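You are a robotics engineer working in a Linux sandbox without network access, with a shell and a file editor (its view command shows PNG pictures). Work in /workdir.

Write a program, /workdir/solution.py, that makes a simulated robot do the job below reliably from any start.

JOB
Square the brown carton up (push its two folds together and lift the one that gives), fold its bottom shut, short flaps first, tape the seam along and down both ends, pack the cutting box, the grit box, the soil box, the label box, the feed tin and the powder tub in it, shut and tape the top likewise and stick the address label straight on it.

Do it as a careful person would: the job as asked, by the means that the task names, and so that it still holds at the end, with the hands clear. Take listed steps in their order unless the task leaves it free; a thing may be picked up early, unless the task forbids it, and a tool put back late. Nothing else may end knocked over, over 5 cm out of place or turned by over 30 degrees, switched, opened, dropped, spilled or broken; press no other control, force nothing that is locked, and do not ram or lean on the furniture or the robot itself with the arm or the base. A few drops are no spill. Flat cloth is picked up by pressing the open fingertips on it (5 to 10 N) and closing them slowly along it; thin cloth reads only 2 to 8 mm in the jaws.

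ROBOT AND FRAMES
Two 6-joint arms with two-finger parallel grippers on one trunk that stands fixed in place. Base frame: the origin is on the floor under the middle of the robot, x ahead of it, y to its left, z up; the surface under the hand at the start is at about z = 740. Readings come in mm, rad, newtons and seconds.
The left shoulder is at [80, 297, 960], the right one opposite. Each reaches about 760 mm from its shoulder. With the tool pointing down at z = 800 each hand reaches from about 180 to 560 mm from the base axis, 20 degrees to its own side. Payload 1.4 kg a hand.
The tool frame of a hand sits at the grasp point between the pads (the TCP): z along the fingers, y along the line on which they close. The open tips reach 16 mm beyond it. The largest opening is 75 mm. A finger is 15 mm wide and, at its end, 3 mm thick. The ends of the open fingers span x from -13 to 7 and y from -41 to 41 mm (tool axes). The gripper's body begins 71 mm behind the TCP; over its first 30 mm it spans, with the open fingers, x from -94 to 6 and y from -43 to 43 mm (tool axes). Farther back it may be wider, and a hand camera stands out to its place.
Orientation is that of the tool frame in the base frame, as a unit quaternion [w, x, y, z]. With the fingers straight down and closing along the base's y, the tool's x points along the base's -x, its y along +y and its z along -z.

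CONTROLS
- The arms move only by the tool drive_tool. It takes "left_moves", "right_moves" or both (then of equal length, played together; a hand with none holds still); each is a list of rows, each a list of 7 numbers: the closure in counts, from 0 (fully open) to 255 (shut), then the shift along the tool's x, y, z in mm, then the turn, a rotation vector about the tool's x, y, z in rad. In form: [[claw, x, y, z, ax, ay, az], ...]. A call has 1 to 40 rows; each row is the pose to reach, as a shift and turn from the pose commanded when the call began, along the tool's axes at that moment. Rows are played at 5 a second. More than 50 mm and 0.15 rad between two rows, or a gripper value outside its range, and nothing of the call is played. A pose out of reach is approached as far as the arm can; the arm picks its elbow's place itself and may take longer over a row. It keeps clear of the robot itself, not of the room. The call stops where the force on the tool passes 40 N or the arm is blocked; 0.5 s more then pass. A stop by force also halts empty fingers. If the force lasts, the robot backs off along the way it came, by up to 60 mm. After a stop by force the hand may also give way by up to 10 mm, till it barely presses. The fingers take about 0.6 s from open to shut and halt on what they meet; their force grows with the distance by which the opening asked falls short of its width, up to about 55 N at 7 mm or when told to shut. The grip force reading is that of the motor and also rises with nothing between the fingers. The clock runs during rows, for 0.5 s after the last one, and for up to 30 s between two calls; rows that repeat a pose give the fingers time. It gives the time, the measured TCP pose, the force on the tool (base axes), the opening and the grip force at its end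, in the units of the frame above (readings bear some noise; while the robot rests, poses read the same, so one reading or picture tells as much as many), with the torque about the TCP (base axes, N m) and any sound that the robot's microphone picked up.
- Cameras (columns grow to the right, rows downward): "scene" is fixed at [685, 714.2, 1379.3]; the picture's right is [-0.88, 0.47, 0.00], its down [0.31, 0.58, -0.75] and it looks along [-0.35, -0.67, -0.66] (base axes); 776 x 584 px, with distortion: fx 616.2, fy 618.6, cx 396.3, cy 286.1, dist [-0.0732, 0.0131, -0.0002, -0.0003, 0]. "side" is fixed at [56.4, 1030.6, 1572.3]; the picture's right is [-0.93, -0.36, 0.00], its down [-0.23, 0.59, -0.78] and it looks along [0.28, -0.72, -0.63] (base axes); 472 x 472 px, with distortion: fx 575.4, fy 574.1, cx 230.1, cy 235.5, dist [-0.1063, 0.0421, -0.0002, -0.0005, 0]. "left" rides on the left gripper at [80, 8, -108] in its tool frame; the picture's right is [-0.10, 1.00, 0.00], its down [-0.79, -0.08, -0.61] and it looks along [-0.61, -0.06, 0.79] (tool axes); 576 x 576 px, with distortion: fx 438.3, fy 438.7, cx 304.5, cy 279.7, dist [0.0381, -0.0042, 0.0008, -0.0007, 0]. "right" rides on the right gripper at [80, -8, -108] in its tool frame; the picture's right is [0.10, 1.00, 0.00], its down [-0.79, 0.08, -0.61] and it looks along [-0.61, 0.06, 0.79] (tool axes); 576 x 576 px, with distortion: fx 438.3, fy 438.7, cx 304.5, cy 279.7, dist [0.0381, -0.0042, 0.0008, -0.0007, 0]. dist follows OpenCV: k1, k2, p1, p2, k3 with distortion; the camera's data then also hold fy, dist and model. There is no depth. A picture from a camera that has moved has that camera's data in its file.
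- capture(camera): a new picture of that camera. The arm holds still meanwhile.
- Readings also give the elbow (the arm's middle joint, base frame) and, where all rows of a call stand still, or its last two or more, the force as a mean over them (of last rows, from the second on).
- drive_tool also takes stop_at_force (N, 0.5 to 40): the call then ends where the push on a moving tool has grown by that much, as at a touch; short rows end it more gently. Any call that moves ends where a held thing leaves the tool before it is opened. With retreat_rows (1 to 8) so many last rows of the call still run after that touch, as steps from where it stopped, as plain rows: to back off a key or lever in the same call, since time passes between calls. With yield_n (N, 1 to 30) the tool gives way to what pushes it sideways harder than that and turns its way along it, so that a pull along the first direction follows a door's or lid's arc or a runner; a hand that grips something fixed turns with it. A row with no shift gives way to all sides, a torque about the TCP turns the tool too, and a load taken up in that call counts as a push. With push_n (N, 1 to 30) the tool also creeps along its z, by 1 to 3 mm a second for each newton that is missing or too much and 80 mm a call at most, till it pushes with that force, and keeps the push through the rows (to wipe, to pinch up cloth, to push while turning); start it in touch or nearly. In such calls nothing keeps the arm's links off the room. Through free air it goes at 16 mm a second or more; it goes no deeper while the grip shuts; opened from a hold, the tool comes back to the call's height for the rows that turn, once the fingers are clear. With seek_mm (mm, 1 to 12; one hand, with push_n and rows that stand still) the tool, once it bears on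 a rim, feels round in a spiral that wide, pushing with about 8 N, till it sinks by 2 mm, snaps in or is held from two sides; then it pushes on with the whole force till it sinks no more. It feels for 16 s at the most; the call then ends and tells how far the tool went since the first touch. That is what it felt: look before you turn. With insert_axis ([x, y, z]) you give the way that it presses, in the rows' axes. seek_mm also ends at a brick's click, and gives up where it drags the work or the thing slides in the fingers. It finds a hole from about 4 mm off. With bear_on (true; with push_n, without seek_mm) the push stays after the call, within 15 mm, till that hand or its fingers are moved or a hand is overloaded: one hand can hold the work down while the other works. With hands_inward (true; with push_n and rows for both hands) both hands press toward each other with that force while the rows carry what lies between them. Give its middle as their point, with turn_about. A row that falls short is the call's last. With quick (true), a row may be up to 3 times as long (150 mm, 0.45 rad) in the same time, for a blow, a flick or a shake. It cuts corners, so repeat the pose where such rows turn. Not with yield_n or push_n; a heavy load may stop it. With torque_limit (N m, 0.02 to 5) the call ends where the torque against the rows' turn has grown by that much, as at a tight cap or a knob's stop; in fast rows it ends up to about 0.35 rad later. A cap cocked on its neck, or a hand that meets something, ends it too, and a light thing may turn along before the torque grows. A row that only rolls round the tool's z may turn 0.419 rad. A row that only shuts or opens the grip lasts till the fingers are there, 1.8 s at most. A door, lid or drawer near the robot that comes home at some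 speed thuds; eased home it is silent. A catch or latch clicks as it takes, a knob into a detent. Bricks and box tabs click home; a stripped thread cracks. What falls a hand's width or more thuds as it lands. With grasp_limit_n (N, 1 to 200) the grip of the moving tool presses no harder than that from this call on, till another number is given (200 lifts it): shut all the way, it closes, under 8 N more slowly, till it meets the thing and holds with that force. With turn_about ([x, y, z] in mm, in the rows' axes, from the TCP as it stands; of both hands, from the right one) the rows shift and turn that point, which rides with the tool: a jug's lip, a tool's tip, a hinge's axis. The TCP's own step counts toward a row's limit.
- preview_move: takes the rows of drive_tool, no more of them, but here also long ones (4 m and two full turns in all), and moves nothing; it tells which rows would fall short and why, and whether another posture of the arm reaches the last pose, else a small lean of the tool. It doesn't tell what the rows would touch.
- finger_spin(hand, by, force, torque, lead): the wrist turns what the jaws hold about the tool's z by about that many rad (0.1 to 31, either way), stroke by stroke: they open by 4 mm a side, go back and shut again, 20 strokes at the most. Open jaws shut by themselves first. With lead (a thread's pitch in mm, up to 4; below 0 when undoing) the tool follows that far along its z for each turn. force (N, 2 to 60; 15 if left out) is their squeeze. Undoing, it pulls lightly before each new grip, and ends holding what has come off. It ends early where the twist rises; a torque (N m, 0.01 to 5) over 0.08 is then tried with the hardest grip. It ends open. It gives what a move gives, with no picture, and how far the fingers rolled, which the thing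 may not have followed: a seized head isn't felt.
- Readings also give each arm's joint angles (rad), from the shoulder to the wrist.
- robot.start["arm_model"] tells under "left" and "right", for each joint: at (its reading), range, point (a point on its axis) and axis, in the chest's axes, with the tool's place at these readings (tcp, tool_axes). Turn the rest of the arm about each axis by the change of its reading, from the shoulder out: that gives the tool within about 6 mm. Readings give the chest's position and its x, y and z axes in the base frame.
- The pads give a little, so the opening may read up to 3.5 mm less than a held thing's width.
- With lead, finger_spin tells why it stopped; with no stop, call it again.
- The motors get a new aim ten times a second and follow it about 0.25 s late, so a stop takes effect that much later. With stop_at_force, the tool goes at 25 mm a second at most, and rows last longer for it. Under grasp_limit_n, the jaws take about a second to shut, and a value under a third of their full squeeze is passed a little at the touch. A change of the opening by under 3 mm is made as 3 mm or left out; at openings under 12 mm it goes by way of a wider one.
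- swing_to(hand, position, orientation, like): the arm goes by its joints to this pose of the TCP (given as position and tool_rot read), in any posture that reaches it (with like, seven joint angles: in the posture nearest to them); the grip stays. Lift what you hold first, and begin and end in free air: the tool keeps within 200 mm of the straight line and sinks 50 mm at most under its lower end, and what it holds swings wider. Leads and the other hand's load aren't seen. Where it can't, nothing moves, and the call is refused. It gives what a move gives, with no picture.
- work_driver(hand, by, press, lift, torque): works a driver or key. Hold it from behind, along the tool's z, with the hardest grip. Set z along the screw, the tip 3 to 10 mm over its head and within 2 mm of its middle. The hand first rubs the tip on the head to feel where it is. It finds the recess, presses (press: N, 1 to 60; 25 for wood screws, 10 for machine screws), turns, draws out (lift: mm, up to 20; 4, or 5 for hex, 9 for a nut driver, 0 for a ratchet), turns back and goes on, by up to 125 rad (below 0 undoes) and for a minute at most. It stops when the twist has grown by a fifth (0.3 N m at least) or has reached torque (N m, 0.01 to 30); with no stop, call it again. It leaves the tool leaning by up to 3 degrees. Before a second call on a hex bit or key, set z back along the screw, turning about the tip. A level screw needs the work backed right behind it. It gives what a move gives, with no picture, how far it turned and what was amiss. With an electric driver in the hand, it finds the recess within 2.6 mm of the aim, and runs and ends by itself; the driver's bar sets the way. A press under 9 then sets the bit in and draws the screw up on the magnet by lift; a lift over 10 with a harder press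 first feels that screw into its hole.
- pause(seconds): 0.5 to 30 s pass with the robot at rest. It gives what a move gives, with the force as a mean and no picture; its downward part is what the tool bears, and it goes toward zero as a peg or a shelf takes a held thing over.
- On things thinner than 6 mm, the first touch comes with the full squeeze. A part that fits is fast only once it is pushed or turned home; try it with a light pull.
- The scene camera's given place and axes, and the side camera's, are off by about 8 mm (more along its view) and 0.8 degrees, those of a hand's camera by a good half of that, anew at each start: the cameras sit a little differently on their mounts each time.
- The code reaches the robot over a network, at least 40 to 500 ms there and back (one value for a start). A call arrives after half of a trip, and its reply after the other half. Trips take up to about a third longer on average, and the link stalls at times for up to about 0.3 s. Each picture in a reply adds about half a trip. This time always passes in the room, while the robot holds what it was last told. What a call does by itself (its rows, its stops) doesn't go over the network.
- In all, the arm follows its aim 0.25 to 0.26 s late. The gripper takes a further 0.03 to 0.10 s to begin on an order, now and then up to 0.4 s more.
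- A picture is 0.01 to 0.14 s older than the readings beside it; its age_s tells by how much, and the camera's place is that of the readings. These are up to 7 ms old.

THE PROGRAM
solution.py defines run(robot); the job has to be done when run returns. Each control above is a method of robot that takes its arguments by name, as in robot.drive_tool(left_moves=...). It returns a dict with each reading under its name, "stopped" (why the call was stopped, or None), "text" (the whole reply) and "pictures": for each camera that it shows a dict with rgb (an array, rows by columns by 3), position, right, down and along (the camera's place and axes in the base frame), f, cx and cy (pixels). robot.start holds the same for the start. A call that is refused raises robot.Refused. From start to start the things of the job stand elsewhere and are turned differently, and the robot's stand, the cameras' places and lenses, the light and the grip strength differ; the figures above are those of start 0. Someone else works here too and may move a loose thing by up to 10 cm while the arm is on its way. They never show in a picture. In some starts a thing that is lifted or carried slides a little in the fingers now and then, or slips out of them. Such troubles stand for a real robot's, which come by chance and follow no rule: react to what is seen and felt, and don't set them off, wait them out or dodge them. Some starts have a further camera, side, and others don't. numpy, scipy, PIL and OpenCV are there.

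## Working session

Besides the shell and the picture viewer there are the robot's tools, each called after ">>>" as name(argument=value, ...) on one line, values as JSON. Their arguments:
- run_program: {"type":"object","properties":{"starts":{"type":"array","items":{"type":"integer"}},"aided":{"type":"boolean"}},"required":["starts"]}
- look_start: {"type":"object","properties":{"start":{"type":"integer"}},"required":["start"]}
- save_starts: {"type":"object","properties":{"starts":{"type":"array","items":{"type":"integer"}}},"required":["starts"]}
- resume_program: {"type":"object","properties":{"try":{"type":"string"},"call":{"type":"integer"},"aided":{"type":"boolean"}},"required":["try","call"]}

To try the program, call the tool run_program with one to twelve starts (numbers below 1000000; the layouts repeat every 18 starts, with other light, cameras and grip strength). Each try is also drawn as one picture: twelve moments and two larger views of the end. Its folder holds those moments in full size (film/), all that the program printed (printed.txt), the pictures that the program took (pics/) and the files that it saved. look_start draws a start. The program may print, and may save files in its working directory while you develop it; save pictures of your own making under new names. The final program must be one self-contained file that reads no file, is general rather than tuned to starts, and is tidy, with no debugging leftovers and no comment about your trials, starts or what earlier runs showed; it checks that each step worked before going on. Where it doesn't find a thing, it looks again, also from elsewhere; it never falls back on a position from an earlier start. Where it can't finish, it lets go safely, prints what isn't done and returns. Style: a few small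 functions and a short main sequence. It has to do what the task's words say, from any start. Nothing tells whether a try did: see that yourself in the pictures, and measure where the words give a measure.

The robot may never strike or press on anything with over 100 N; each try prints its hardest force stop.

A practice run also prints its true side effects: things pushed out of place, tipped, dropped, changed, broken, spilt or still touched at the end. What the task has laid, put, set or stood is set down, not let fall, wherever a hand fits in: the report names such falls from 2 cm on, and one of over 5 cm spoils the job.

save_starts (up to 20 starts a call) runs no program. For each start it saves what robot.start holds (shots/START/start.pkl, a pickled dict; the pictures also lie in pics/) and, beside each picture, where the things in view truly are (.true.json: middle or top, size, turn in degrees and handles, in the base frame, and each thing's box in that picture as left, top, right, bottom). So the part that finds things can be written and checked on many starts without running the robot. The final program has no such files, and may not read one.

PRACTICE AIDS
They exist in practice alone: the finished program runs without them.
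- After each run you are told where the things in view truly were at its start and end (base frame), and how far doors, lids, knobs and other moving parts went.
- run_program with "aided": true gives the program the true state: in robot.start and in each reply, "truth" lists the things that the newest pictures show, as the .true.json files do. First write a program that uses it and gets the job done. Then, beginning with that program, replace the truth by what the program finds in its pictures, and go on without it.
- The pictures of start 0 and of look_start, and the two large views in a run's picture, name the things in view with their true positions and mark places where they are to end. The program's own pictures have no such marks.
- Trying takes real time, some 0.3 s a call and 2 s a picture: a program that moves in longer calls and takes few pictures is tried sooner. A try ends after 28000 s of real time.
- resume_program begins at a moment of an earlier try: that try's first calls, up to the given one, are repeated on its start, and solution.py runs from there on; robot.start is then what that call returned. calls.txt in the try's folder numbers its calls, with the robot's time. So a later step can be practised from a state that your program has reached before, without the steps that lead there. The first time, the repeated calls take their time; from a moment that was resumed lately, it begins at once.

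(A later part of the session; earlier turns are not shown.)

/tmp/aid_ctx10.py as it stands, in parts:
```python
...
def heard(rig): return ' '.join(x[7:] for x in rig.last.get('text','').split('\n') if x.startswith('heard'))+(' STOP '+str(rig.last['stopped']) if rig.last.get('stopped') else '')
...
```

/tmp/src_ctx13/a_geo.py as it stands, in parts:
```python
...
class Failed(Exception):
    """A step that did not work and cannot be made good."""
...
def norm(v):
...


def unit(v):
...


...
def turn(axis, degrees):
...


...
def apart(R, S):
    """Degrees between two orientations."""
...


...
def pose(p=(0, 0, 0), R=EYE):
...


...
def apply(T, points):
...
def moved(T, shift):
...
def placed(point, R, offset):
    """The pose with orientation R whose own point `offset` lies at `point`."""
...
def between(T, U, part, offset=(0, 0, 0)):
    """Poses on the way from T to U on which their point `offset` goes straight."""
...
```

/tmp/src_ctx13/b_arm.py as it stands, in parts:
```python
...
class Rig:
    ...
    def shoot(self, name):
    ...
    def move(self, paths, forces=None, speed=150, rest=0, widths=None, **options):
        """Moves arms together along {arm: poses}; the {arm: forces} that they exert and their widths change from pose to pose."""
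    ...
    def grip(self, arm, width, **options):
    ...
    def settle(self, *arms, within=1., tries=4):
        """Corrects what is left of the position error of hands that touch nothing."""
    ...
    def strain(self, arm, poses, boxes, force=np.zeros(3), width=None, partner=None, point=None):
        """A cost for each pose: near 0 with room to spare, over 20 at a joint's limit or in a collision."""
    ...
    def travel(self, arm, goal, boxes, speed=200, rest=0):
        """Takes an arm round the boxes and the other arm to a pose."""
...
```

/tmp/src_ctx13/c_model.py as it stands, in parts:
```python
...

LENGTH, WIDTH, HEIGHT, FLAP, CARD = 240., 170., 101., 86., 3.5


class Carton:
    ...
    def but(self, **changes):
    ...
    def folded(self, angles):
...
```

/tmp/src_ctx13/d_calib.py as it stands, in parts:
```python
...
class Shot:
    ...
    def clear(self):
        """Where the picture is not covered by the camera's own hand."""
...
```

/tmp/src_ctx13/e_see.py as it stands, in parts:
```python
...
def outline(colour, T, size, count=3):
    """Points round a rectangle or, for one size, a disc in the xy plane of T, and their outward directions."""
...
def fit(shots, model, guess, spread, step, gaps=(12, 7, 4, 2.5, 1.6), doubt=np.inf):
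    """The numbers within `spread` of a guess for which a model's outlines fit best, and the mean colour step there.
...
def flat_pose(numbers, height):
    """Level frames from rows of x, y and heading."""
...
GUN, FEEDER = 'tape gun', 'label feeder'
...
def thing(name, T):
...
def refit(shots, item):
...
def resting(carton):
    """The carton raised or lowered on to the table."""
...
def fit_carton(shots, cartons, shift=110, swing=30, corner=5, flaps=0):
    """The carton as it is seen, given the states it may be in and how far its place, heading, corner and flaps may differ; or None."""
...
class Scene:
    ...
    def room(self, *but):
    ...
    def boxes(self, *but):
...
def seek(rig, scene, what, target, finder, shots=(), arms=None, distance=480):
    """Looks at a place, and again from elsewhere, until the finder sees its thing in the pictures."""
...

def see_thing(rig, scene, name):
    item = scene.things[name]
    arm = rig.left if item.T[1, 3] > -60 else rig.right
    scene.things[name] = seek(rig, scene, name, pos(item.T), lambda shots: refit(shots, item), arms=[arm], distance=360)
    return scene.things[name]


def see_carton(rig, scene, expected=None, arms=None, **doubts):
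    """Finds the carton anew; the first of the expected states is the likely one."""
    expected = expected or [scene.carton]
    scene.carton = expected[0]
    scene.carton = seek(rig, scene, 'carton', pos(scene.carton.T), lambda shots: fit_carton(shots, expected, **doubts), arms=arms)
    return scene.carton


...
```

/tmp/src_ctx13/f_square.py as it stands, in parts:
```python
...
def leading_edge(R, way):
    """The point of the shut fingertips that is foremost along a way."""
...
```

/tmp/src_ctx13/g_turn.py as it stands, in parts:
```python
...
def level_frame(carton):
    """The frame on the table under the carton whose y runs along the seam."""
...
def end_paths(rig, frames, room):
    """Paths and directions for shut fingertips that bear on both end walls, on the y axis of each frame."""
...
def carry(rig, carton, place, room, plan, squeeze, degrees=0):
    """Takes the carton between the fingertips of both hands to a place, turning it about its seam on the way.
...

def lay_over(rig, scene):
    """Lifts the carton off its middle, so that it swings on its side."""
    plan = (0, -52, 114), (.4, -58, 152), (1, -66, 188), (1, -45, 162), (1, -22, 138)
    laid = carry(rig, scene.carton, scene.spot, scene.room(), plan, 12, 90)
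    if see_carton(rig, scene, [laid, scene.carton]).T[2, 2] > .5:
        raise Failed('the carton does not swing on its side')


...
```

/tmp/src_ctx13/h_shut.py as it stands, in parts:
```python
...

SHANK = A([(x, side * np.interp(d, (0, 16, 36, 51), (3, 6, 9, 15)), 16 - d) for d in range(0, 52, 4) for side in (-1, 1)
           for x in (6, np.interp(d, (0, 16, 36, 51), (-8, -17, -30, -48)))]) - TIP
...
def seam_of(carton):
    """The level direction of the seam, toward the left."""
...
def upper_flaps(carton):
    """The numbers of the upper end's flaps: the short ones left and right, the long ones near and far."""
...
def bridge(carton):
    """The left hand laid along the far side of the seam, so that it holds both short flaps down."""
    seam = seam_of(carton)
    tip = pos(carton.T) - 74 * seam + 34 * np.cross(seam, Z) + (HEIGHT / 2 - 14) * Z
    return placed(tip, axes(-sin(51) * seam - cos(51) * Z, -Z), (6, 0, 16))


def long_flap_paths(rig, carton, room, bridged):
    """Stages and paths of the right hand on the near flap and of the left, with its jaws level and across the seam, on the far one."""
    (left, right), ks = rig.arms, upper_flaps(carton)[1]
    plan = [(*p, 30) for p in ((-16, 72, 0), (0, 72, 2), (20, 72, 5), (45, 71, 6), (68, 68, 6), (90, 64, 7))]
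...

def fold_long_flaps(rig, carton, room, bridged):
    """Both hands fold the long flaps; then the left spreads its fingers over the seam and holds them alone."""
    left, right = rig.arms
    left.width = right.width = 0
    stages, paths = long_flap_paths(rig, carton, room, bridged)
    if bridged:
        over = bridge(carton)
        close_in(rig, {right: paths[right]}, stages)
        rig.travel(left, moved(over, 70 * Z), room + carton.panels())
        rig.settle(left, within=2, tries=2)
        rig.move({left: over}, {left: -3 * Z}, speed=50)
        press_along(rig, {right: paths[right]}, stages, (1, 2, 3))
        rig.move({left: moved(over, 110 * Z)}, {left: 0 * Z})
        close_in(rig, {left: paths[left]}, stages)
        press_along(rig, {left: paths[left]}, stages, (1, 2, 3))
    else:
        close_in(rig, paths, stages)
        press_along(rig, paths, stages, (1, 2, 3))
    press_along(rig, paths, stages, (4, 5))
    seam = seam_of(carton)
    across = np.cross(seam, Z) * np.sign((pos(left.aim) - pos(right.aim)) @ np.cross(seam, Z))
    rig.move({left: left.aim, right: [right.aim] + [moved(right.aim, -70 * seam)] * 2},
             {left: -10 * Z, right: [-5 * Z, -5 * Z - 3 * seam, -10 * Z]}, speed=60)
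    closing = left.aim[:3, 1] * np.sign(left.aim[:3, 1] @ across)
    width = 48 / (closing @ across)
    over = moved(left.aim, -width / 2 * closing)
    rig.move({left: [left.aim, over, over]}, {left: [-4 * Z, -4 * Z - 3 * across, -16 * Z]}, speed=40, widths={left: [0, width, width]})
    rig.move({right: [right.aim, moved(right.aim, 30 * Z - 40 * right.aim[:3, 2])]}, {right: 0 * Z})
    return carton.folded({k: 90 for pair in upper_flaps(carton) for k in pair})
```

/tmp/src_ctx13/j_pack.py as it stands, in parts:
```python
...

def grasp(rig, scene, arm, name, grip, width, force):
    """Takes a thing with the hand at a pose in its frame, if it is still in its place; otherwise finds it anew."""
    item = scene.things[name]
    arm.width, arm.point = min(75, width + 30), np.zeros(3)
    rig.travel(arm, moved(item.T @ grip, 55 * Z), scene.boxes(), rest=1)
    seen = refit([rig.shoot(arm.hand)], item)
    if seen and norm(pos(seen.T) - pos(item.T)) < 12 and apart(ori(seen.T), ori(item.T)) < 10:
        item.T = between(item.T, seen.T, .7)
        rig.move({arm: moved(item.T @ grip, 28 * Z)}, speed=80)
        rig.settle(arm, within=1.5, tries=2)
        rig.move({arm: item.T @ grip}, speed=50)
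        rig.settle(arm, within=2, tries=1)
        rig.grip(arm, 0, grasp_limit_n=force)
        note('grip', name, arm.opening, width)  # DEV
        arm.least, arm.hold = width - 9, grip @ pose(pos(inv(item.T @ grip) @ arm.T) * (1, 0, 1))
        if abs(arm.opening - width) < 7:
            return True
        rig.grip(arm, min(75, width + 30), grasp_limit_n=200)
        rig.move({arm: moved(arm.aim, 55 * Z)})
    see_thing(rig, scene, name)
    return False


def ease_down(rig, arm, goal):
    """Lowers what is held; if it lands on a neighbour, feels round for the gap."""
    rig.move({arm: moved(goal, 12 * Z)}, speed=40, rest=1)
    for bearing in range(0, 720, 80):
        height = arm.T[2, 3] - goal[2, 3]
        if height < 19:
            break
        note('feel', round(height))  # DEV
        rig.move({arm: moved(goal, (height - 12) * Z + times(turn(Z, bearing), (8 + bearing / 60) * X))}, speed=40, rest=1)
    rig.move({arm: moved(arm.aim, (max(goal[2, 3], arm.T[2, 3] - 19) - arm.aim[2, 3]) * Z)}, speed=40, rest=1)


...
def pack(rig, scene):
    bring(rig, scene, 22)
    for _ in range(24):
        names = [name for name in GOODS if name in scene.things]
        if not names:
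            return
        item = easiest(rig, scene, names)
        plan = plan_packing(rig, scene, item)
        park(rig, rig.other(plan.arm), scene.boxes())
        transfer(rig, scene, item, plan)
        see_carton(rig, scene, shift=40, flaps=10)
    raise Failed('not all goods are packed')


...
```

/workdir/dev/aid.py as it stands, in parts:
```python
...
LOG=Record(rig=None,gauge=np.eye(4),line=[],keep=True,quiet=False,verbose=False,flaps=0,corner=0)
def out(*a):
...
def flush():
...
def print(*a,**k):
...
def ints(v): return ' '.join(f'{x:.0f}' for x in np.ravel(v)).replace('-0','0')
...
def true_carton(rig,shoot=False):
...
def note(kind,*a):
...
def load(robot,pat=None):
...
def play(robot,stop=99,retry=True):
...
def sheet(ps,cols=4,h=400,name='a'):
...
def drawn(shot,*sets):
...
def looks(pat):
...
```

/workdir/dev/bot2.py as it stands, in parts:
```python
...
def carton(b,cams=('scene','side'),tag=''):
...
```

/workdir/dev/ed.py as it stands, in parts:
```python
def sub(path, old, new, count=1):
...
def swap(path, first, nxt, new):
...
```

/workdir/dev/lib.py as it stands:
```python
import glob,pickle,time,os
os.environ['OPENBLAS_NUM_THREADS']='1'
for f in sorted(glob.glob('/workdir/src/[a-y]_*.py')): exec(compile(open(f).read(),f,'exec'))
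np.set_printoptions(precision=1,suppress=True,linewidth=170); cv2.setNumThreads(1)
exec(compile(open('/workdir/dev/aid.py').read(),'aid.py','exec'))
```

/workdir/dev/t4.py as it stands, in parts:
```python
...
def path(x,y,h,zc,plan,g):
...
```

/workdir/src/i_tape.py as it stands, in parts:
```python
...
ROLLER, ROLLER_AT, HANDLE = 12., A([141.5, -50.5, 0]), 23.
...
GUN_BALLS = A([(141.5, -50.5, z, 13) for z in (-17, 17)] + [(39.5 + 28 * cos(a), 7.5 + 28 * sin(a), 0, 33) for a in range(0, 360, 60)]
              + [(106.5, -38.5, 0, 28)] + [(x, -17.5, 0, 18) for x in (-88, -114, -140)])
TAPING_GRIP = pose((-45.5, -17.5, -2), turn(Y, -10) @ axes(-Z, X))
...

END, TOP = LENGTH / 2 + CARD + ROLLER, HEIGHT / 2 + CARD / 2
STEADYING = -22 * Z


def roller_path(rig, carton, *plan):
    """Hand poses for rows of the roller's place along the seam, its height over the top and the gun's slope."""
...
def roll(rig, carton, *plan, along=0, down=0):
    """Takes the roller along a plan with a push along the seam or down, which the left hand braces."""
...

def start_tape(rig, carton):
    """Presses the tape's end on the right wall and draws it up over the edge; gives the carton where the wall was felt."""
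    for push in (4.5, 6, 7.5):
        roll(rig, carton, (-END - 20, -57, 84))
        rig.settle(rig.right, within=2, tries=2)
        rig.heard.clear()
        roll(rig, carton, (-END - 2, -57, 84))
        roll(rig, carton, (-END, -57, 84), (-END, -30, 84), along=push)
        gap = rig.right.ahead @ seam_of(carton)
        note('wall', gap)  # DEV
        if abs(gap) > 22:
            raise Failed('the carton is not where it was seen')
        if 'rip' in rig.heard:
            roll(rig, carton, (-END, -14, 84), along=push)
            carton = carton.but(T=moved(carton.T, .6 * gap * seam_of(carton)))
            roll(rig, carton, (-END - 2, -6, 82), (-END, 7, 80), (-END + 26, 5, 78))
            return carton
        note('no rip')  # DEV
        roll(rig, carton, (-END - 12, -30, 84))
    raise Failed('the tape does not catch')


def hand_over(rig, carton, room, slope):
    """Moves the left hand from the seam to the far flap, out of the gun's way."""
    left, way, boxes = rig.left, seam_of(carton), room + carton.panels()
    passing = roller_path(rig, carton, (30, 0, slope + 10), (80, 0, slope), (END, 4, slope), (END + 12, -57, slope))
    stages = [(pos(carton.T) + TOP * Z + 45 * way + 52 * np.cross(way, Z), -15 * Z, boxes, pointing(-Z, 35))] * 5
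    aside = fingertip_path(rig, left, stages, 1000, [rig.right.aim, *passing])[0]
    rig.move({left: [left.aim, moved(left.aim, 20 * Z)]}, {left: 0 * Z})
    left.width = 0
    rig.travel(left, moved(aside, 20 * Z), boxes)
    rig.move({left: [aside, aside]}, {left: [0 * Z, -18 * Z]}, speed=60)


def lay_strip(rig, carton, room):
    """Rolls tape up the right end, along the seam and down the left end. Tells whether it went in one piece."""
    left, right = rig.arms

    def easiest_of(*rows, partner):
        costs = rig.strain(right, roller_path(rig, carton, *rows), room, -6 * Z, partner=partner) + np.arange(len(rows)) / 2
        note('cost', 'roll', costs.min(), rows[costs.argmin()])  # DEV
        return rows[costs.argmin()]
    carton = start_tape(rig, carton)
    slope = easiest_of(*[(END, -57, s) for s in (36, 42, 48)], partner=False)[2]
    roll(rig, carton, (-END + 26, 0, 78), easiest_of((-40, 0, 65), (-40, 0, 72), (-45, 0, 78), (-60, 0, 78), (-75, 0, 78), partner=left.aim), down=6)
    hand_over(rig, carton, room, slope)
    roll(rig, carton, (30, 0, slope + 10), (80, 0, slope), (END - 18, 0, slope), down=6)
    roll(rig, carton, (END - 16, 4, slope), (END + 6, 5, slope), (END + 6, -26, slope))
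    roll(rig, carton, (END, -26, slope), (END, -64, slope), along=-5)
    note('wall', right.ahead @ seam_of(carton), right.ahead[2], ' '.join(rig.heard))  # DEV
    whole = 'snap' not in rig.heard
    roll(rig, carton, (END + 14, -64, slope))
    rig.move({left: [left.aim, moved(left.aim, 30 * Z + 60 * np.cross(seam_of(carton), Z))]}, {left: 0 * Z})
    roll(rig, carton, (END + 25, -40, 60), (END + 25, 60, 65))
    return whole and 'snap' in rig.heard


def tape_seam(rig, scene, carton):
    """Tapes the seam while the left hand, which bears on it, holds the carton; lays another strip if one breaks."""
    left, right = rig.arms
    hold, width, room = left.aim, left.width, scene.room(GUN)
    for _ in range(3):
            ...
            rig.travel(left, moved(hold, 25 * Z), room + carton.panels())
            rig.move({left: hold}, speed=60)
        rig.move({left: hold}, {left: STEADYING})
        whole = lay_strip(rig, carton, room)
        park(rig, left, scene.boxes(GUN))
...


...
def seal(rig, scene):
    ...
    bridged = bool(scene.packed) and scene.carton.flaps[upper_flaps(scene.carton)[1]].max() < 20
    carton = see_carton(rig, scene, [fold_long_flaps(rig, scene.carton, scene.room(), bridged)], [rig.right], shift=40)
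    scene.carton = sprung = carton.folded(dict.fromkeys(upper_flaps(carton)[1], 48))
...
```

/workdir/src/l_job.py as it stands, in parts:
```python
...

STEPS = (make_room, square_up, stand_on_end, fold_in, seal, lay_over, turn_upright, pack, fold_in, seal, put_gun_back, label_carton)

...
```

```bash
cd /workdir; cat dev/t15.py; cat dev/ed.py; ls dev/states | awk -F_ '{print $1"_"$2"_"$3}' | tail -70 | tr '\n' ' '; ls dev/set | head -3; python3 - <<'E'
import json,glob
for s in range(18):
    t={}
    for f in glob.glob(f'/workdir/shots/{s}/pics/*.true.json'): t.update({x['name']:x for x in json.load(open(f))['things']})
    print(s,[round(v) for v in t['address label']['centre'][:2]],[round(v) for v in t['green tape gun']['centre'][:2]],round(t['green tape gun']['yaw']),end=' | ')
E
```

```text
from lib import *
import sys
# dry planning on the stored surveys
base=pickle.load(open('/workdir/shots/0/start.pkl','rb'))
class Fake:
    start=base; Refused=KeyError
    def swing_to(s,**k): return {}
for d in dataset("*",int(sys.argv[1]),int(sys.argv[2])):
    rig=Rig(Fake()); rig.truth=d.truth; LOG.rig=rig; LOG.verbose=True; t0=time.time()
    scene=Scene(find_board(d.points)); scene.things={n:thing(n,true_numbers(rig,n)) for n in SIZES}
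    t=d.truth['brown carton']; across=turn(Z,float(t['yaw']))@X; scene.carton=lying(A(t['centre'])*[1,1,0]+(TABLE+CARD)*Z-120*across,across,2.)
    points = np.vstack([apply(item.T, rim(item.half)) for item in scene.things.values()])
    scene.near, scene.left = min(points[:, 0].min(), scene.carton.T[0, 3] - 120), points[:, 1].max()
    fixed = scene.room(GUN, *GOODS); scene.spot=work_spot(scene,fixed); goal=elbow_room(scene,fixed); zone=working_zone(scene,goal); gun=scene.things[GUN]; home=gun.T
    LOG.line.append(f'{d.layout} near {scene.near:.0f} goal {ints(pos(goal.T)[:2])} spot {ints(pos(scene.spot)[:2])} home:{reach_costs(rig,rig.right,home@SHIFTING_GRIPS,scene.room(GUN),53).min():.0f}')
    gun.T=handy_place(rig,scene,zone); LOG.line.append(f'({ints(pos(gun.T)[:2])} {heading(gun.T[:3,0]):.0f})')
    for _ in range(6):
        names = [name for name in GOODS if clearance(apply(scene.things[name].T, rim(scene.things[name].half)), zone, table=False).min() < -10]
        if not names: break
        item = easiest(rig, scene, names); p=plan_shift(rig, scene, item, table_takes(rig, item, scene.boxes(item.name)), zone, pos(item.T))
        LOG.line.append(f'{item.name[:4]}{p.arm.hand[0]}:{p.cost:.0f}({ints(pos(item.T)[:2])}>{ints(pos(p.place)[:2])})'); item.T=p.place
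        if _>3: break
    LOG.line.append(f'then {ints(pos(elbow_room(scene,scene.room()).T)[:2])}')
    gun.T=home; scene.things={n:scene.things[n] for n in (GUN,FEEDER)}; labelling_spot(rig,scene); LOG.line.append(f't{time.time()-t0:.0f}'); flush()
def sub(path, old, new, count=1):
    path='/workdir/src/'+path if '/' not in path else path
    s=open(path).read()
    assert old in s, (path, old)
    open(path,'w').write(s.replace(old,new) if count==0 else s.replace(old,new,count))
def swap(path, first, nxt, new):
    path='/workdir/src/'+path if '/' not in path else path
    s=open(path).read(); a=s.index(first); b=s.index(nxt,a+1) if nxt else len(s)
    open(path,'w').write(s[:a]+new+s[b:])
03-515_2_113 03-515_2_115 03-515_3_135 03-515_3_139 03-515_4_155 03-515_4_160 03-515_5_225 03-515_6_245 03-515_7_421 03-515_8_442 04-2274_0_56 04-2274_0_56 04-2274_1_87 04-2274_1_89 04-2274_2_122 04-2274_2_123 04-2274_3_145 04-2274_3_147 04-2274_4_166 04-2274_4_168 04-2274_4_186 04-2274_4_199 04-2274_4_203 04-2274_4_205 04-2274_4_207 04-2274_4_211 04-2274_4_215 04-2274_4_219 04-2274_4_223 04-2274_4_227 04-2274_4_234 04-2274_4_238 04-2274_4_242 04-2274_4_246 04-2274_4_250 04-2274_4_254 04-2274_4_258 04-2274_4_262 04-2274_4_266 04-2274_4_271 04-2274_4_275 05-1048_0_56 05-1048_0_56 05-1048_1_89 05-1048_1_89 05-1048_2_163 05-1048_2_163 05-1048_3_186 05-1048_3_186 05-1048_4_207 05-1048_4_208 05-1048_5_273 05-1048_5_278 06-665_0_62 06-665_0_62 06-665_1_81 06-665_1_81 06-665_2_124 06-665_2_126 06-665_3_148 06-665_3_149 06-665_4_168 06-665_4_187 06-665_5_240 06-665_6_257 06-665_7_274 07-7001_0_56 07-7001_1_74 07-7001_2_119 07-7001_3_143 00_6850.pkl
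00_7086.pkl
01_1839.pklTraceback (most recent call last):
  File "<stdin>", line 5, in <module>
KeyError: 'green tape gun'
```

```bash
cd /workdir; ls runs/116_start3/film runs/116_start5/film | tr '\n' ' '; python3 -c "
import cv2,glob,numpy as np
a=sorted(glob.glob('runs/116_start3/film/*.png'))[-3:]; 
b=sorted(glob.glob('runs/116_start6/pics/38*left.png'))[-1:]+sorted(glob.glob('runs/116_start6/pics/41*left.png'))[:1]
print(b)
r1=np.hstack([cv2.imread(f)[:,80:560] for f in a]); r2=np.hstack([cv2.resize(cv2.imread(f),(400,400)) for f in b])
cv2.imwrite('pics/a.png',np.vstack([r1,np.pad(r2,((0,0),(0,r1.shape[1]-r2.shape[1]),(0,0)))]))"
```

```text
runs/116_start3/film: 00_0s.png 01_30s.png 02_55s.png 03_88s.png 04_128s.png 05_150s.png 06_181s.png 07_214s.png 08_264s.png 09_350s.png 10_419s.png 11_486s.png  runs/116_start5/film: 00_0s.png 01_40s.png 02_67s.png 03_118s.png 04_164s.png 05_221s.png 06_251s.png 07_341s.png 08_453s.png 09_568s.png 10_611s.png 11_663s.png []Traceback (most recent call last):
  File "<string>", line 6, in <module>
    r1=np.hstack([cv2.imread(f)[:,80:560] for f in a]); r2=np.hstack([cv2.resize(cv2.imread(f),(400,400)) for f in b])
                                                           ~~~~~~~~~^^^^^^^^^^^^^^^^^^^^^^^^^^^^^^^^^^^^^^^^^^^^^^^^^^
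    return _nx.concatenate(arrs, 1, dtype=dtype, casting=casting)
           ~~~~~~~~~~~~~~~^^^^^^^^^^^^^^^^^^^^^^^^^^^^^^^^^^^^^^^
ValueError: need at least one array to concatenate
```

View /workdir/pics/a.png

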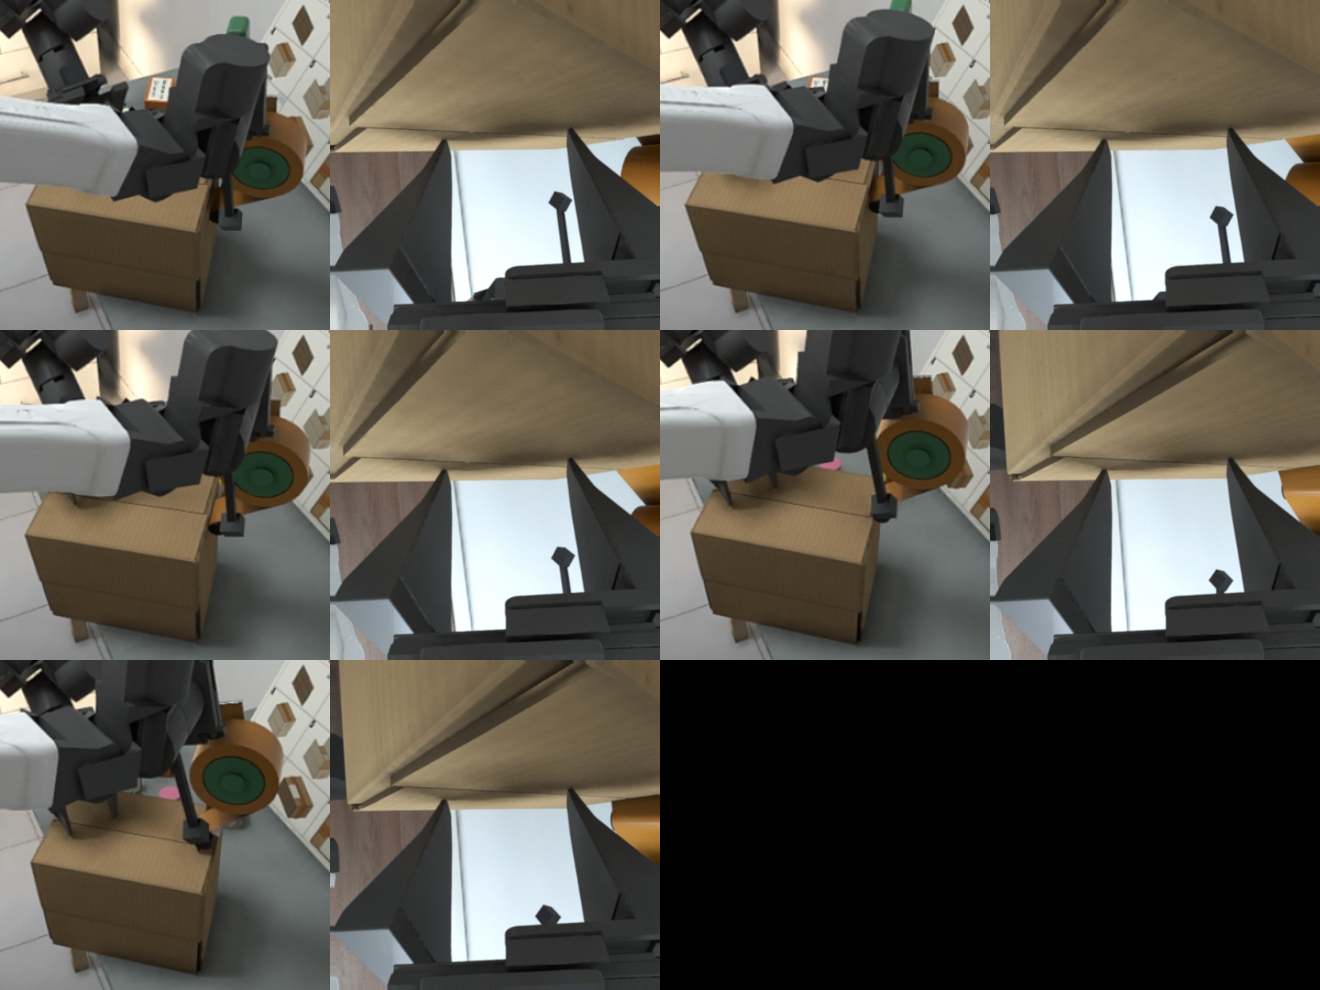

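```bash
cd /workdir; cat > /tmp/v.py <<'E'
import sys; sys.path.insert(0,'/workdir/dev')
from lib import *
a=[cv2.imread(f)[:,80:560,::-1] for f in sorted(glob.glob('runs/116_start3/film/*.png'))[-1:]]
for d in looks('06-665_03[89]*thing'):
    print(d.file,len(d.shots),d.found,d.quality)
    if len(d.shots)==1: a.append(drawn(d.shots[0],([thing(d.name,flat_pose(d.found,760))],(255,0,0)),([thing(d.name,d.true)],(0,255,0))))
sheet(a[:3],3,400)
E
python3 /tmp/v.py; ls runs/116_start6/pics | wc -l
```

```text
06-665_0387_thing 1 [201.2 392.9  83.5] 0.2805964869837607
06-665_0391_thing 3 [202.9 411.   83. ] 0.3962412688691737
1290
```

View /workdir/pics/a.png

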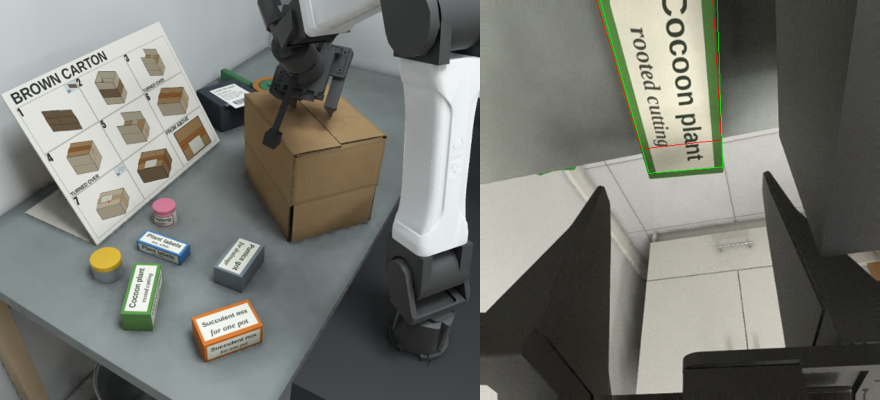

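```bash
cd /workdir; cat > /tmp/e.py <<'E'
import sys; sys.path.insert(0,'/workdir/dev')
from ed import *
swap('e_see.py','def see_thing(','def see_carton(','''def see_thing(rig, scene, name):
    item = scene.things[name]
    arm = rig.left if item.T[1, 3] > -60 else rig.right
    item.T = seek(rig, scene, name, pos(item.T), lambda shots: refit(shots, item), arms=[arm], distance=360).T
    return item


''')
swap('j_pack.py','def grasp(','def ease_down(','''def grasp(rig, scene, arm, name, grip, width, force):
    """Takes a thing with the hand at a pose in its frame, if it is still in its place; otherwise finds it anew."""
    item, before = scene.things[name], scene.things[name].T

    def unmoved(seen):
        return seen and norm(pos(seen.T) - pos(before)) < 12 and apart(ori(seen.T), ori(before)) < 10
    arm.width, arm.point = min(75, width + 30), np.zeros(3)
    rig.travel(arm, moved(before @ grip, 55 * Z), scene.boxes(), rest=1)
    seen = refit([rig.shoot(arm.hand)], item)
    if unmoved(seen):
        item.T = between(before, seen.T, .7)
    elif unmoved(see_thing(rig, scene, name)):
        rig.travel(arm, moved(item.T @ grip, 55 * Z), scene.boxes())
    else:
        return False
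    rig.move({arm: moved(item.T @ grip, 28 * Z)}, speed=80)
    rig.settle(arm, within=1.5, tries=2)
    rig.move({arm: item.T @ grip}, speed=50)
    rig.settle(arm, within=2, tries=1)
    rig.grip(arm, 0, grasp_limit_n=force)
    note('grip', name, arm.opening, width)  # DEV
    arm.least, arm.hold = width - 9, grip @ pose(pos(inv(item.T @ grip) @ arm.T) * (1, 0, 1))
    if abs(arm.opening - width) < 7:
        return True
    rig.grip(arm, min(75, width + 30), grasp_limit_n=200)
    rig.move({arm: moved(arm.aim, 55 * Z)})
    see_thing(rig, scene, name)
    return False


''')
sub('i_tape.py','STEADYING = -22 * Z\n','')
E
python3 /tmp/e.py; cat > /tmp/v.py <<'E'
import sys; sys.path.insert(0,'/workdir/dev')
from lib import *
for d in list(looks('05-1048_0295*carton'))+list(looks('05-1048_0275*carton'))+list(looks('06-665_0273*carton'))+list(looks('06-665_0237*carton'))+list(looks('05-1048_03[13]*carton')):
    c=d.found; top=level_frame(c)@pose((TABLE+HEIGHT+FLAP+2)*Z)
    n,q=fit(d.shots,lambda n:[outline('tape',top@flat_pose(n,0),(48,240),6)],(0,0,0),(15,0,5),(1,1,.5),(7,4))
    print(d.file,d.true.T[2,2].round(),n,round(q,2))
for pat in ('04-2274_4_166*','06-665_4_168*','03-515_8_442*'):
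    rig,scene,i=load(None,pat); LOG.rig=None; carton=scene.carton; left,right=rig.arms; room=scene.room(GUN)
    left.width=right.width=0
    stages,paths=long_flap_paths(rig,carton,room,False); seam=seam_of(carton); far=np.cross(seam,Z); T=paths[left][-1]; L=ori(level_frame(carton))
    print(pat,ints(pos(carton.T)),'left z',ints(100*L.T@T[:3,2]),'x',ints(100*L.T@T[:3,0]),'y',ints(100*L.T@T[:3,1]),'right z',ints(100*L.T@paths[right][-1][:3,2]))
    shut=carton.folded({k: 90 for pair in upper_flaps(carton) for k in pair})
    for along in (55,35,22,10):
        left.width=62; hold=placed(pos(carton.T)+TOP*Z+along*seam+8*far,ori(T),TIP); right.load=[]; right.weight=0; right.point=TIP
        c=[rig.strain(left,hold[None],room,-17*Z,partner=moved(paths[right][-1],-s*seam),point=TIP)[0] for s in (70,90,110)]
        right.hold=TAPING_GRIP; right.point=apply(inv(TAPING_GRIP),ROLLER_AT); right.load=list(np.c_[apply(inv(TAPING_GRIP), GUN_BALLS[:, :3]), GUN_BALLS[:, 3]]); right.width=22
        print(along,ints(c),'gun',ints(rig.strain(right,roller_path(rig,shut,(-END,-57,84),(-END+26,0,78),(-75,0,78),(-60,0,78),(-45,0,78),(-40,0,72),(-40,0,65)),room,-6*Z,partner=hold))); right.width=0
E
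python3 /tmp/v.py
```

```text
05-1048_0295_carton -1.0 [30.9  0.   4.2] 0.03
05-1048_0275_carton 1.0 [1.  0.  0.4] 0.57
06-665_0273_carton -1.0 [26.1  0.  -8.4] 0.0
06-665_0237_carton 1.0 [ 0.3  0.  -0.1] 0.62
05-1048_0314_carton -1.0 [-19.4   0.   -0.6] 0.01
05-1048_0332_carton -1.0 [-4.9  0.  -2.8] 0.0
04-2274_4_166* 423 -59 876 left z -54 -54 -64 x 45 45 -77 y 71 -71 0 right z 28 55 -79
55 0 0 0 gun 0 0 0 0 0 0 0
35 0 0 0 gun 0 0 0 0 0 0 2
22 0 0 0 gun 0 0 0 0 0 2 5
10 0 0 0 gun 0 0 0 0 1 4 8
06-665_4_168* 404 -10 876 left z -54 -54 -64 x 45 45 -77 y 71 -71 0 right z 32 53 -79
55 0 0 0 gun 0 0 0 0 0 0 0
35 0 0 0 gun 0 0 0 0 0 0 2
22 0 0 0 gun 0 0 0 0 0 1 3
10 0 0 0 gun 0 0 0 0 0 3 8
03-515_8_442* 421 -54 792 left z -24 -24 -94 x 66 66 -34 y 71 -71 0 right z 96 4 -29
55 0 0 0 gun 0 0 1 21 37 81 110
35 0 0 0 gun 0 0 26 44 69 127 123
22 0 0 0 gun 0 1 41 65 100 120 107
10 0 0 0 gun 0 6 59 93 123 139 162
```

```bash
cd /workdir; cat > /tmp/e.py <<'E'
import sys; sys.path.insert(0,'/workdir/dev')
from ed import *
sub('h_shut.py','''def fold_long_flaps(rig, carton, room, bridged):
    """Both hands fold the long flaps; then the left spreads its fingers over the seam and holds them alone."""''','''def fold_long_flaps(rig, carton, room, bridged, hold_at):
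    """Both hands fold the long flaps; then the left spreads its fingers over the seam, so far along it, and holds them alone."""''')
swap('h_shut.py','''    seam = seam_of(carton)
    across = np.cross(seam, Z) * np.sign''','    rig.move({right: [right.aim, moved(right.aim, 30','''    seam = seam_of(carton)
    far = np.cross(seam, Z)
    rig.move({left: left.aim, right: [right.aim] + [moved(right.aim, -80 * seam)] * 2},
             {left: -10 * Z, right: [-5 * Z, -5 * Z - 3 * seam, -10 * Z]}, speed=60)
    width = 48 / abs(left.aim[:3, 1] @ far)
    over = placed(pos(carton.T) + TOP * Z + hold_at * seam, ori(left.aim), leading_edge(ori(left.aim), -Z) * (1, 0, 1))
    rig.move({left: [left.aim, over, over]}, {left: [-4 * Z, -4 * Z + 3 * unit(pos(over) - pos(left.aim)), HOLDING]}, speed=40, widths={left: [0, width, width]})
''')
sub('h_shut.py','''SHANK = A(''','''HOLDING = -17 * Z
SHANK = A(''')
sub('c_model.py','''240., 170., 101., 86., 3.5
''','''240., 170., 101., 86., 3.5
TOP = HEIGHT / 2 + CARD / 2
''')
sub('i_tape.py','END, TOP = LENGTH / 2 + CARD + ROLLER, HEIGHT / 2 + CARD / 2','END = LENGTH / 2 + CARD + ROLLER')
sub('i_tape.py','''            rig.move({left: hold}, speed=60)
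        rig.move({left: hold}, {left: STEADYING})
''','''            rig.move({left: [hold, hold]}, {left: [0 * Z, HOLDING]}, speed=60)
''')
sub('i_tape.py','{left: [0 * Z, -18 * Z]}','{left: [0 * Z, HOLDING]}')
sub('i_tape.py','scene.room(), bridged)], [rig.right], shift=40)','scene.room(), bridged, 65 if scene.packed else 15)], [rig.right], shift=40)')
swap('i_tape.py','def start_tape(','def hand_over(','''def start_tape(rig, carton):
    """Presses the tape's end on the right wall and draws it up over the edge; gives the carton where the wall was felt."""
    way = seam_of(carton)
    for push in (5, 6.5, 8):
        roll(rig, carton, (-END - 20, -57, 84))
        rig.settle(rig.right, within=2, tries=2)
        rig.heard.clear()
        roll(rig, carton, (-END - 2, -57, 84))
        roll(rig, carton, (-END, -57, 84), along=push)
        gap = rig.right.ahead @ way
        note('wall', gap)  # DEV
        if abs(gap) > 22:
            raise Failed('the carton is not where it was seen')
        felt = carton.but(T=moved(carton.T, .7 * gap * way))
        roll(rig, felt, (-END, -30, 84), along=push)
        if 'rip' in rig.heard:
            roll(rig, felt, (-END, -14, 84), along=push)
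            roll(rig, felt, (-END - 3, -6, 82), (-END - 1, 7, 80), (-END + 25, 5, 78))
            return felt
        note('no rip')  # DEV
        roll(rig, carton, (-END - 12, -30, 84))
    raise Failed('the tape does not catch')


''')
sub('i_tape.py','(-END + 26, 0, 78), easiest_of','(-END + 25, 0, 78), easiest_of')
swap('g_turn.py','def lay_over(',None,'''# Lifted off its middle, the carton swings from its flaps on to its side; lifted low by its open end, on to its bottom.
LAYING_OVER = (0, -52, 114), (.4, -58, 152), (1, -66, 188), (1, -45, 162), (1, -22, 138)
RIGHTING = (0, -45, 52), (.3, -45, 76), (.7, -38, 112), (1, -30, 104), (1, -30, 84)


def tape_on_top(shots, carton):
    top = level_frame(carton) @ pose((TABLE + HEIGHT + FLAP) * Z)
    return fit(shots, lambda n: [outline('tape', top @ flat_pose(n, 0), (48, LENGTH), 6)], (0, 0, 0), (15, 0, 5), (1, 1, .5), (7, 4))[1] > .15


def see_turned(rig, scene, expected):
    """Finds the carton with its bottom taped; if it stands, the tape tells which end is up."""
    carton = see_carton(rig, scene, expected, flaps=10)
    if abs(carton.T[2, 2]) > .5 and tape_on_top(scene.shots, carton) != (carton.T[2, 2] > 0):
        other_way = resting(carton.but(T=pose(pos(carton.T), turn(seam_of(carton), 180.) @ ori(carton.T)), flaps=expected[0].flaps))
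        scene.carton = fit_carton(scene.shots, [other_way], 20, 5, flaps=10) or other_way


def turn_over(rig, scene):
    for _ in range(6):
        carton = scene.carton
        if carton.T[2, 2] < -.5:
            return
        plan, squeeze = (LAYING_OVER, 12) if carton.T[2, 2] > .5 else (RIGHTING, 10)
        see_turned(rig, scene, [carry(rig, carton, scene.spot, scene.room(), plan, squeeze, 90), carton])
    raise Failed('the carton does not come upright')
''')
sub('l_job.py','lay_over, turn_upright,','turn_over,')
sub('j_pack.py','for _ in range(24):','for _ in range(14):')
E
python3 /tmp/e.py; cat > dev/exp.py <<'E'
from lib import *
def run(robot): play(robot, retry=False)
E
rm -f dev/log* pics/a.png
```

```text
(no output)
```

>>> resume_program(try="116_start4", call=166, aided=true)

```text
start 4: the program ran to its end; ended at 750 s after 238 calls; force stops 0; side effects: none; picture: runs/118_start4/film.png
truly, at the start (base frame, mm): brown carton middle [427.0, -56.0, 742.0], turned -83.0 degrees; cutting box middle [509.0, 241.0, 760.0], turned 22.0 degrees; brown carton inside top [383.0, -62.0, 828.0], turned -83.0 degrees; grit box middle [430.0, 145.0, 759.0], turned 157.0 degrees; soil box middle [635.0, 305.0, 760.0], turned -121.0 degrees; label box middle [516.0, 332.0, 752.0], turned -4.0 degrees; feed tin middle [683.0, 80.0, 759.0], turned 33.0 degrees; powder tub middle [594.0, 162.0, 760.0], turned 90.0 degrees; address label middle [814.0, -263.0, 815.0], turned -83.0 degrees; brown carton left bottom flap middle [333.0, -33.0, 749.0], turned to 0.0 degrees (shut 90.0, open 0.0); brown carton front bottom flap middle [334.0, -68.0, 742.0], turned to 0.0 degrees (shut 90.0, open 0.0); brown carton left wall middle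 [422.0, -21.0, 749.0], turned to 2.0 degrees (shut 90.0, open 0.0); brown carton back bottom flap middle [356.0, -237.0, 752.0], turned to 0.0 degrees (shut 90.0, open 0.0); brown carton right bottom flap middle [364.0, -271.0, 745.0], turned to -0.0 degrees (shut 90.0, open 0.0); brown carton back wall middle [449.0, -225.0, 752.0], turned to 178.0 degrees (shut 90.0, open 0.0); brown carton left top flap middle [512.0, -10.0, 749.0], turned to 0.0 degrees (shut 90.0, open 0.0)
truly, at the end (base frame, mm): brown carton middle [481.0, 0.0, 792.0], turned -38.0 degrees; cutting box middle [509.0, 241.0, 760.0], turned 22.0 degrees; grit box middle [403.0, 159.0, 759.0], turned -179.0 degrees; soil box middle [625.0, 305.0, 760.0], turned -120.0 degrees; feed tin middle [497.0, -57.0, 766.0], turned 15.0 degrees; powder tub middle [506.0, -112.0, 767.0], turned 11.0 degrees; address label middle [814.0, -263.0, 815.0], turned -83.0 degrees; brown carton back top flap middle [371.0, -133.0, 886.0], turned to 0.6 degrees (shut 90.0, open 0.0); brown carton front top flap middle [481.0, 0.0, 886.0], turned to 0.3 degrees (shut 90.0, open 0.0); leaflet middle [871.0, 44.0, 873.0], turned -89.0 degrees; brown carton back wall middle [370.0, -133.0, 792.0], turned to 87.9 degrees (shut 90.0, open 0.0); brown carton front bottom flap middle [455.0, -34.0, 742.0], turned to 90.2 degrees (shut 90.0, open 0.0); brown carton right top flap middle [522.0, -140.0, 882.0], turned to 1.2 degrees (shut 90.0, open 0.0); brown carton left top flap middle [329.0, 8.0, 882.0], turned to -1.0 degrees (shut 90.0, open 0.0); brown carton left wall middle [329.0, 8.0, 792.0], turned to 92.1 degrees (shut 90.0, open 0.0); brown carton left bottom flap middle [363.0, -20.0, 746.0], turned to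 89.9 degrees (shut 90.0, open 0.0)
truly, parts that move: brown carton left bottom flap turns from 90 (shut) to 0 (open) degrees: 0 at the start, 0 to 96.7 on the way, 89.9 at the end; brown carton front bottom flap turns from 90 (shut) to 0 (open) degrees: 0 at the start, -1.5 to 90.4 on the way, 90.2 at the end; brown carton left wall turns from 90 (shut) to 0 (open) degrees: 2 at the start, 2 to 92.1 on the way, 92.1 at the end; brown carton back bottom flap turns from 90 (shut) to 0 (open) degrees: 0 at the start, -1.4 to 90.4 on the way, 90.1 at the end; brown carton right bottom flap turns from 90 (shut) to 0 (open) degrees: -0 at the start, -0 to 96.7 on the way, 89.9 at the end; brown carton back wall turns from 90 (shut) to 0 (open) degrees: 178 at the start, 87.9 to 178 on the way, 87.9 at the end; brown carton left top flap turns from 90 (shut) to 0 (open) degrees: 0 at the start, -1 to 0.1 on the way, -1 at the end; brown carton back top flap turns from 90 (shut) to 0 (open) degrees: -0.8 at the start, -0.8 to 1 on the way, 0.6 at the end
```

```bash
cd /workdir; cat dev/log*.txt | cut -c1-630
```

```text
=== load 04-2274_4_166_307.10_290.7_259.3.pkl 307.10_290.5_259.4
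4 seal @166
    tip:4 tip:4 c183(427 -63 h141 k92 f92 90 94 90) [gun 0 -2 -7 0 70] [gun 0 0 0 -1 75] [wall 3] roll:3(136 -57 48) roll:2(-60 0 78) [wall -1 11 rip] <222 snap> c235 [tape 99 99 99 99 99 99 95 99]
5 turn_over @238
  c255 at 450 -30 h135 k92 f[90 90 92 90 1 1 0 0] | guess -28 -30 0 r3 | seen 2 0 0 r0 k1 q79/4
  c272 at 432 -50 h139 k92 f[90 90 92 90 1 1 0 0] | guess -10 -10 -33 r90 | seen 2 0 0 r0 k1 q76/4
  c289 at 432 -49 h140 k92 f[90 90 92 90 1 1 0 0] | guess -10 -11 -33 r90 | seen 2 0 0 r0 k1 q79/4
  c306 at 434 -52 h139 k92 f[90 90 91 90 1 1 0 0] | guess -12 -8 -34 r90 | seen 2 0 0 r0 k1 q79/4
  c323 at 421 -66 h142 k92 f[90 90 90 90 1 1 0 0] | guess 1 6 3 r4 | seen 1 0 3 r1 k-0 f[1 1 3 1] q68/4
6 pack @324
    c346 label:10 c369 c393 soill:9 [soil bo 396 e3 -2 0 q41/1] <403 stopped in row 3 (left hand): the held thing left the tool>
FAILED 404 Slipped('something slipped out of the left hand')
  end @404 sim 750 real 302 cpu 24 mem 355
```

```bash
cd /workdir; cat > /tmp/v.py <<'E'
import sys; sys.path.insert(0,'/workdir/dev')
from lib import *
for pat in ('04-2274_5_238*','06-665_5_240*','05-1048_5_278*'):
    rig,scene,i=load(None,pat); LOG.rig=None
    for plan in (LAYING_OVER,RIGHTING):
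        plan=A(plan,float); frames=A([scene.spot]*len(plan)); paths,ways=end_paths(rig,frames @ pose(plan[:, 1:2] * X + (TABLE + plan[:, 2:]) * Z),scene.room())
        print(pat[:2],*[arm.hand[0]+' '+' '.join(','.join(f'{100*v:.0f}' for v in w@ori(T)[:,:2]) for T,w in zip(paths[arm],ways[arm])) for arm in rig.arms],sep=' | ')
E
python3 /tmp/v.py; grep -n "403\|402\|401\|400\|399\|398" runs/118_start4/calls.txt | head; diff <(sed -n '/^def lay_over/,$p' /tmp/src_ctx12/g_turn.py) /dev/null | head -30
```

```text
04 | l -33,21 -33,21 -33,21 -33,21 -33,21 | r 45,71 45,71 45,71 45,71 45,71
04 | l -56,15 -56,15 -56,15 -56,15 -56,15 | r 27,-77 27,-77 27,-77 27,-77 27,-77
06 | l -16,59 -16,59 -16,59 -16,59 -16,59 | r 12,77 12,77 12,77 12,77 12,77
06 | l 17,78 17,78 17,78 17,78 17,78 | r 30,79 30,79 30,79 30,79 30,79
05 | l -20,54 -20,54 -20,54 -20,54 -20,54 | r 45,71 45,71 45,71 45,71 45,71
05 | l -7,74 -7,74 -7,74 -7,74 -7,74 | r 27,-77 27,-77 27,-77 27,-77 27,-77
213:213 399.5 s drive_tool
214:214 400.7 s drive_tool
215:215 401.9 s drive_tool
216:216 403.3 s drive_tool
398:398 740.1 s drive_tool
399:399 741.1 s drive_tool
400:400 742.3 s drive_tool
401:401 743.3 s drive_tool
402:402 746.3 s drive_tool
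403:403 749.2 s drive_tool
1,14d0
< def lay_over(rig, scene):
<     """Lifts the carton off its middle, so that it swings on its side."""
<     plan = (0, -66, 114, 0), (.4, -50, 155, 0), (1, -50, 198, 0), (1, -50, 172, 0), (1, -24, 150, 2)
<     laid = carry(rig, scene.carton, scene.spot @ pose(-40 * X), scene.room(), plan, 11, 90)
<     if see_carton(rig, scene, [laid, scene.carton]).T[2, 2] > .5:
<         raise Failed('the carton does not swing on its side')
< 
< 
< def turn_upright(rig, scene):
<     """Holds the lying carton over its bottom edge and tips it on to its bottom."""
<     plan = (0, 33, 156, 0), (0, 33, 156, 3), (0, 75, 157, 3), (0, 115, 146, 2), (0, 128, 120, 1), (.5, 98, 85, 0), (1, 68, 45, 0)
<     upright = carry(rig, scene.carton, scene.spot, scene.room(), plan, 11, 90)
<     if see_carton(rig, scene, [upright, scene.carton], flaps=15).T[2, 2] > -.5:
<         raise Failed('the carton does not come upright')
```

```bash
cd /workdir; cat > dev/exp.py <<'E'
from lib import *
import lib
def run(robot):
    rig,scene,i=load(robot); LOG.quiet=True; _move=Rig.move; n=[0]
    def state(tag):
        t=true_carton(rig,True); L=scene.spot; R=ori(L).T@ori(t.T); p=ori(L).T@(pos(t.T)-pos(L))
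        return f'{tag}:{np.degrees(np.arctan2(R[0,2],R[2,2])):.0f}@{p[0]:.0f},{p[2]-TABLE:.0f}'
    def move(s,paths,forces=None,**k):
        r=_move(s,paths,forces,**k)
        if len(paths)==2 and forces and k.get('speed')==50:
            n[0]+=1; log=[state('')]
            if n[0]%4==2:
                for f in (8,7,6,5,4,3):
                    _move(s,{a:a.aim for a in paths},{a:f*unit(forces[a]) for a in paths},rest=3); log.append(state(f)+f'({-unit(forces[s.left])@s.left.felt:.0f},{-unit(forces[s.right])@s.right.felt:.0f})')
            out(*log,end=' ') if 0 else LOG.line.extend(log)
        return r
    Rig.move=move
    for _ in range(2):
        carton=scene.carton
        if carton.T[2,2]<-.5: break
        plan, squeeze = (LAYING_OVER, 12) if carton.T[2, 2] > .5 else (RIGHTING, 10)
        see_turned(rig, scene, [carry(rig, carton, scene.spot, scene.room(), plan, squeeze, 90), carton]); flush()
E
rm -f dev/log* pics/a.png
```

```text
(no output)
```

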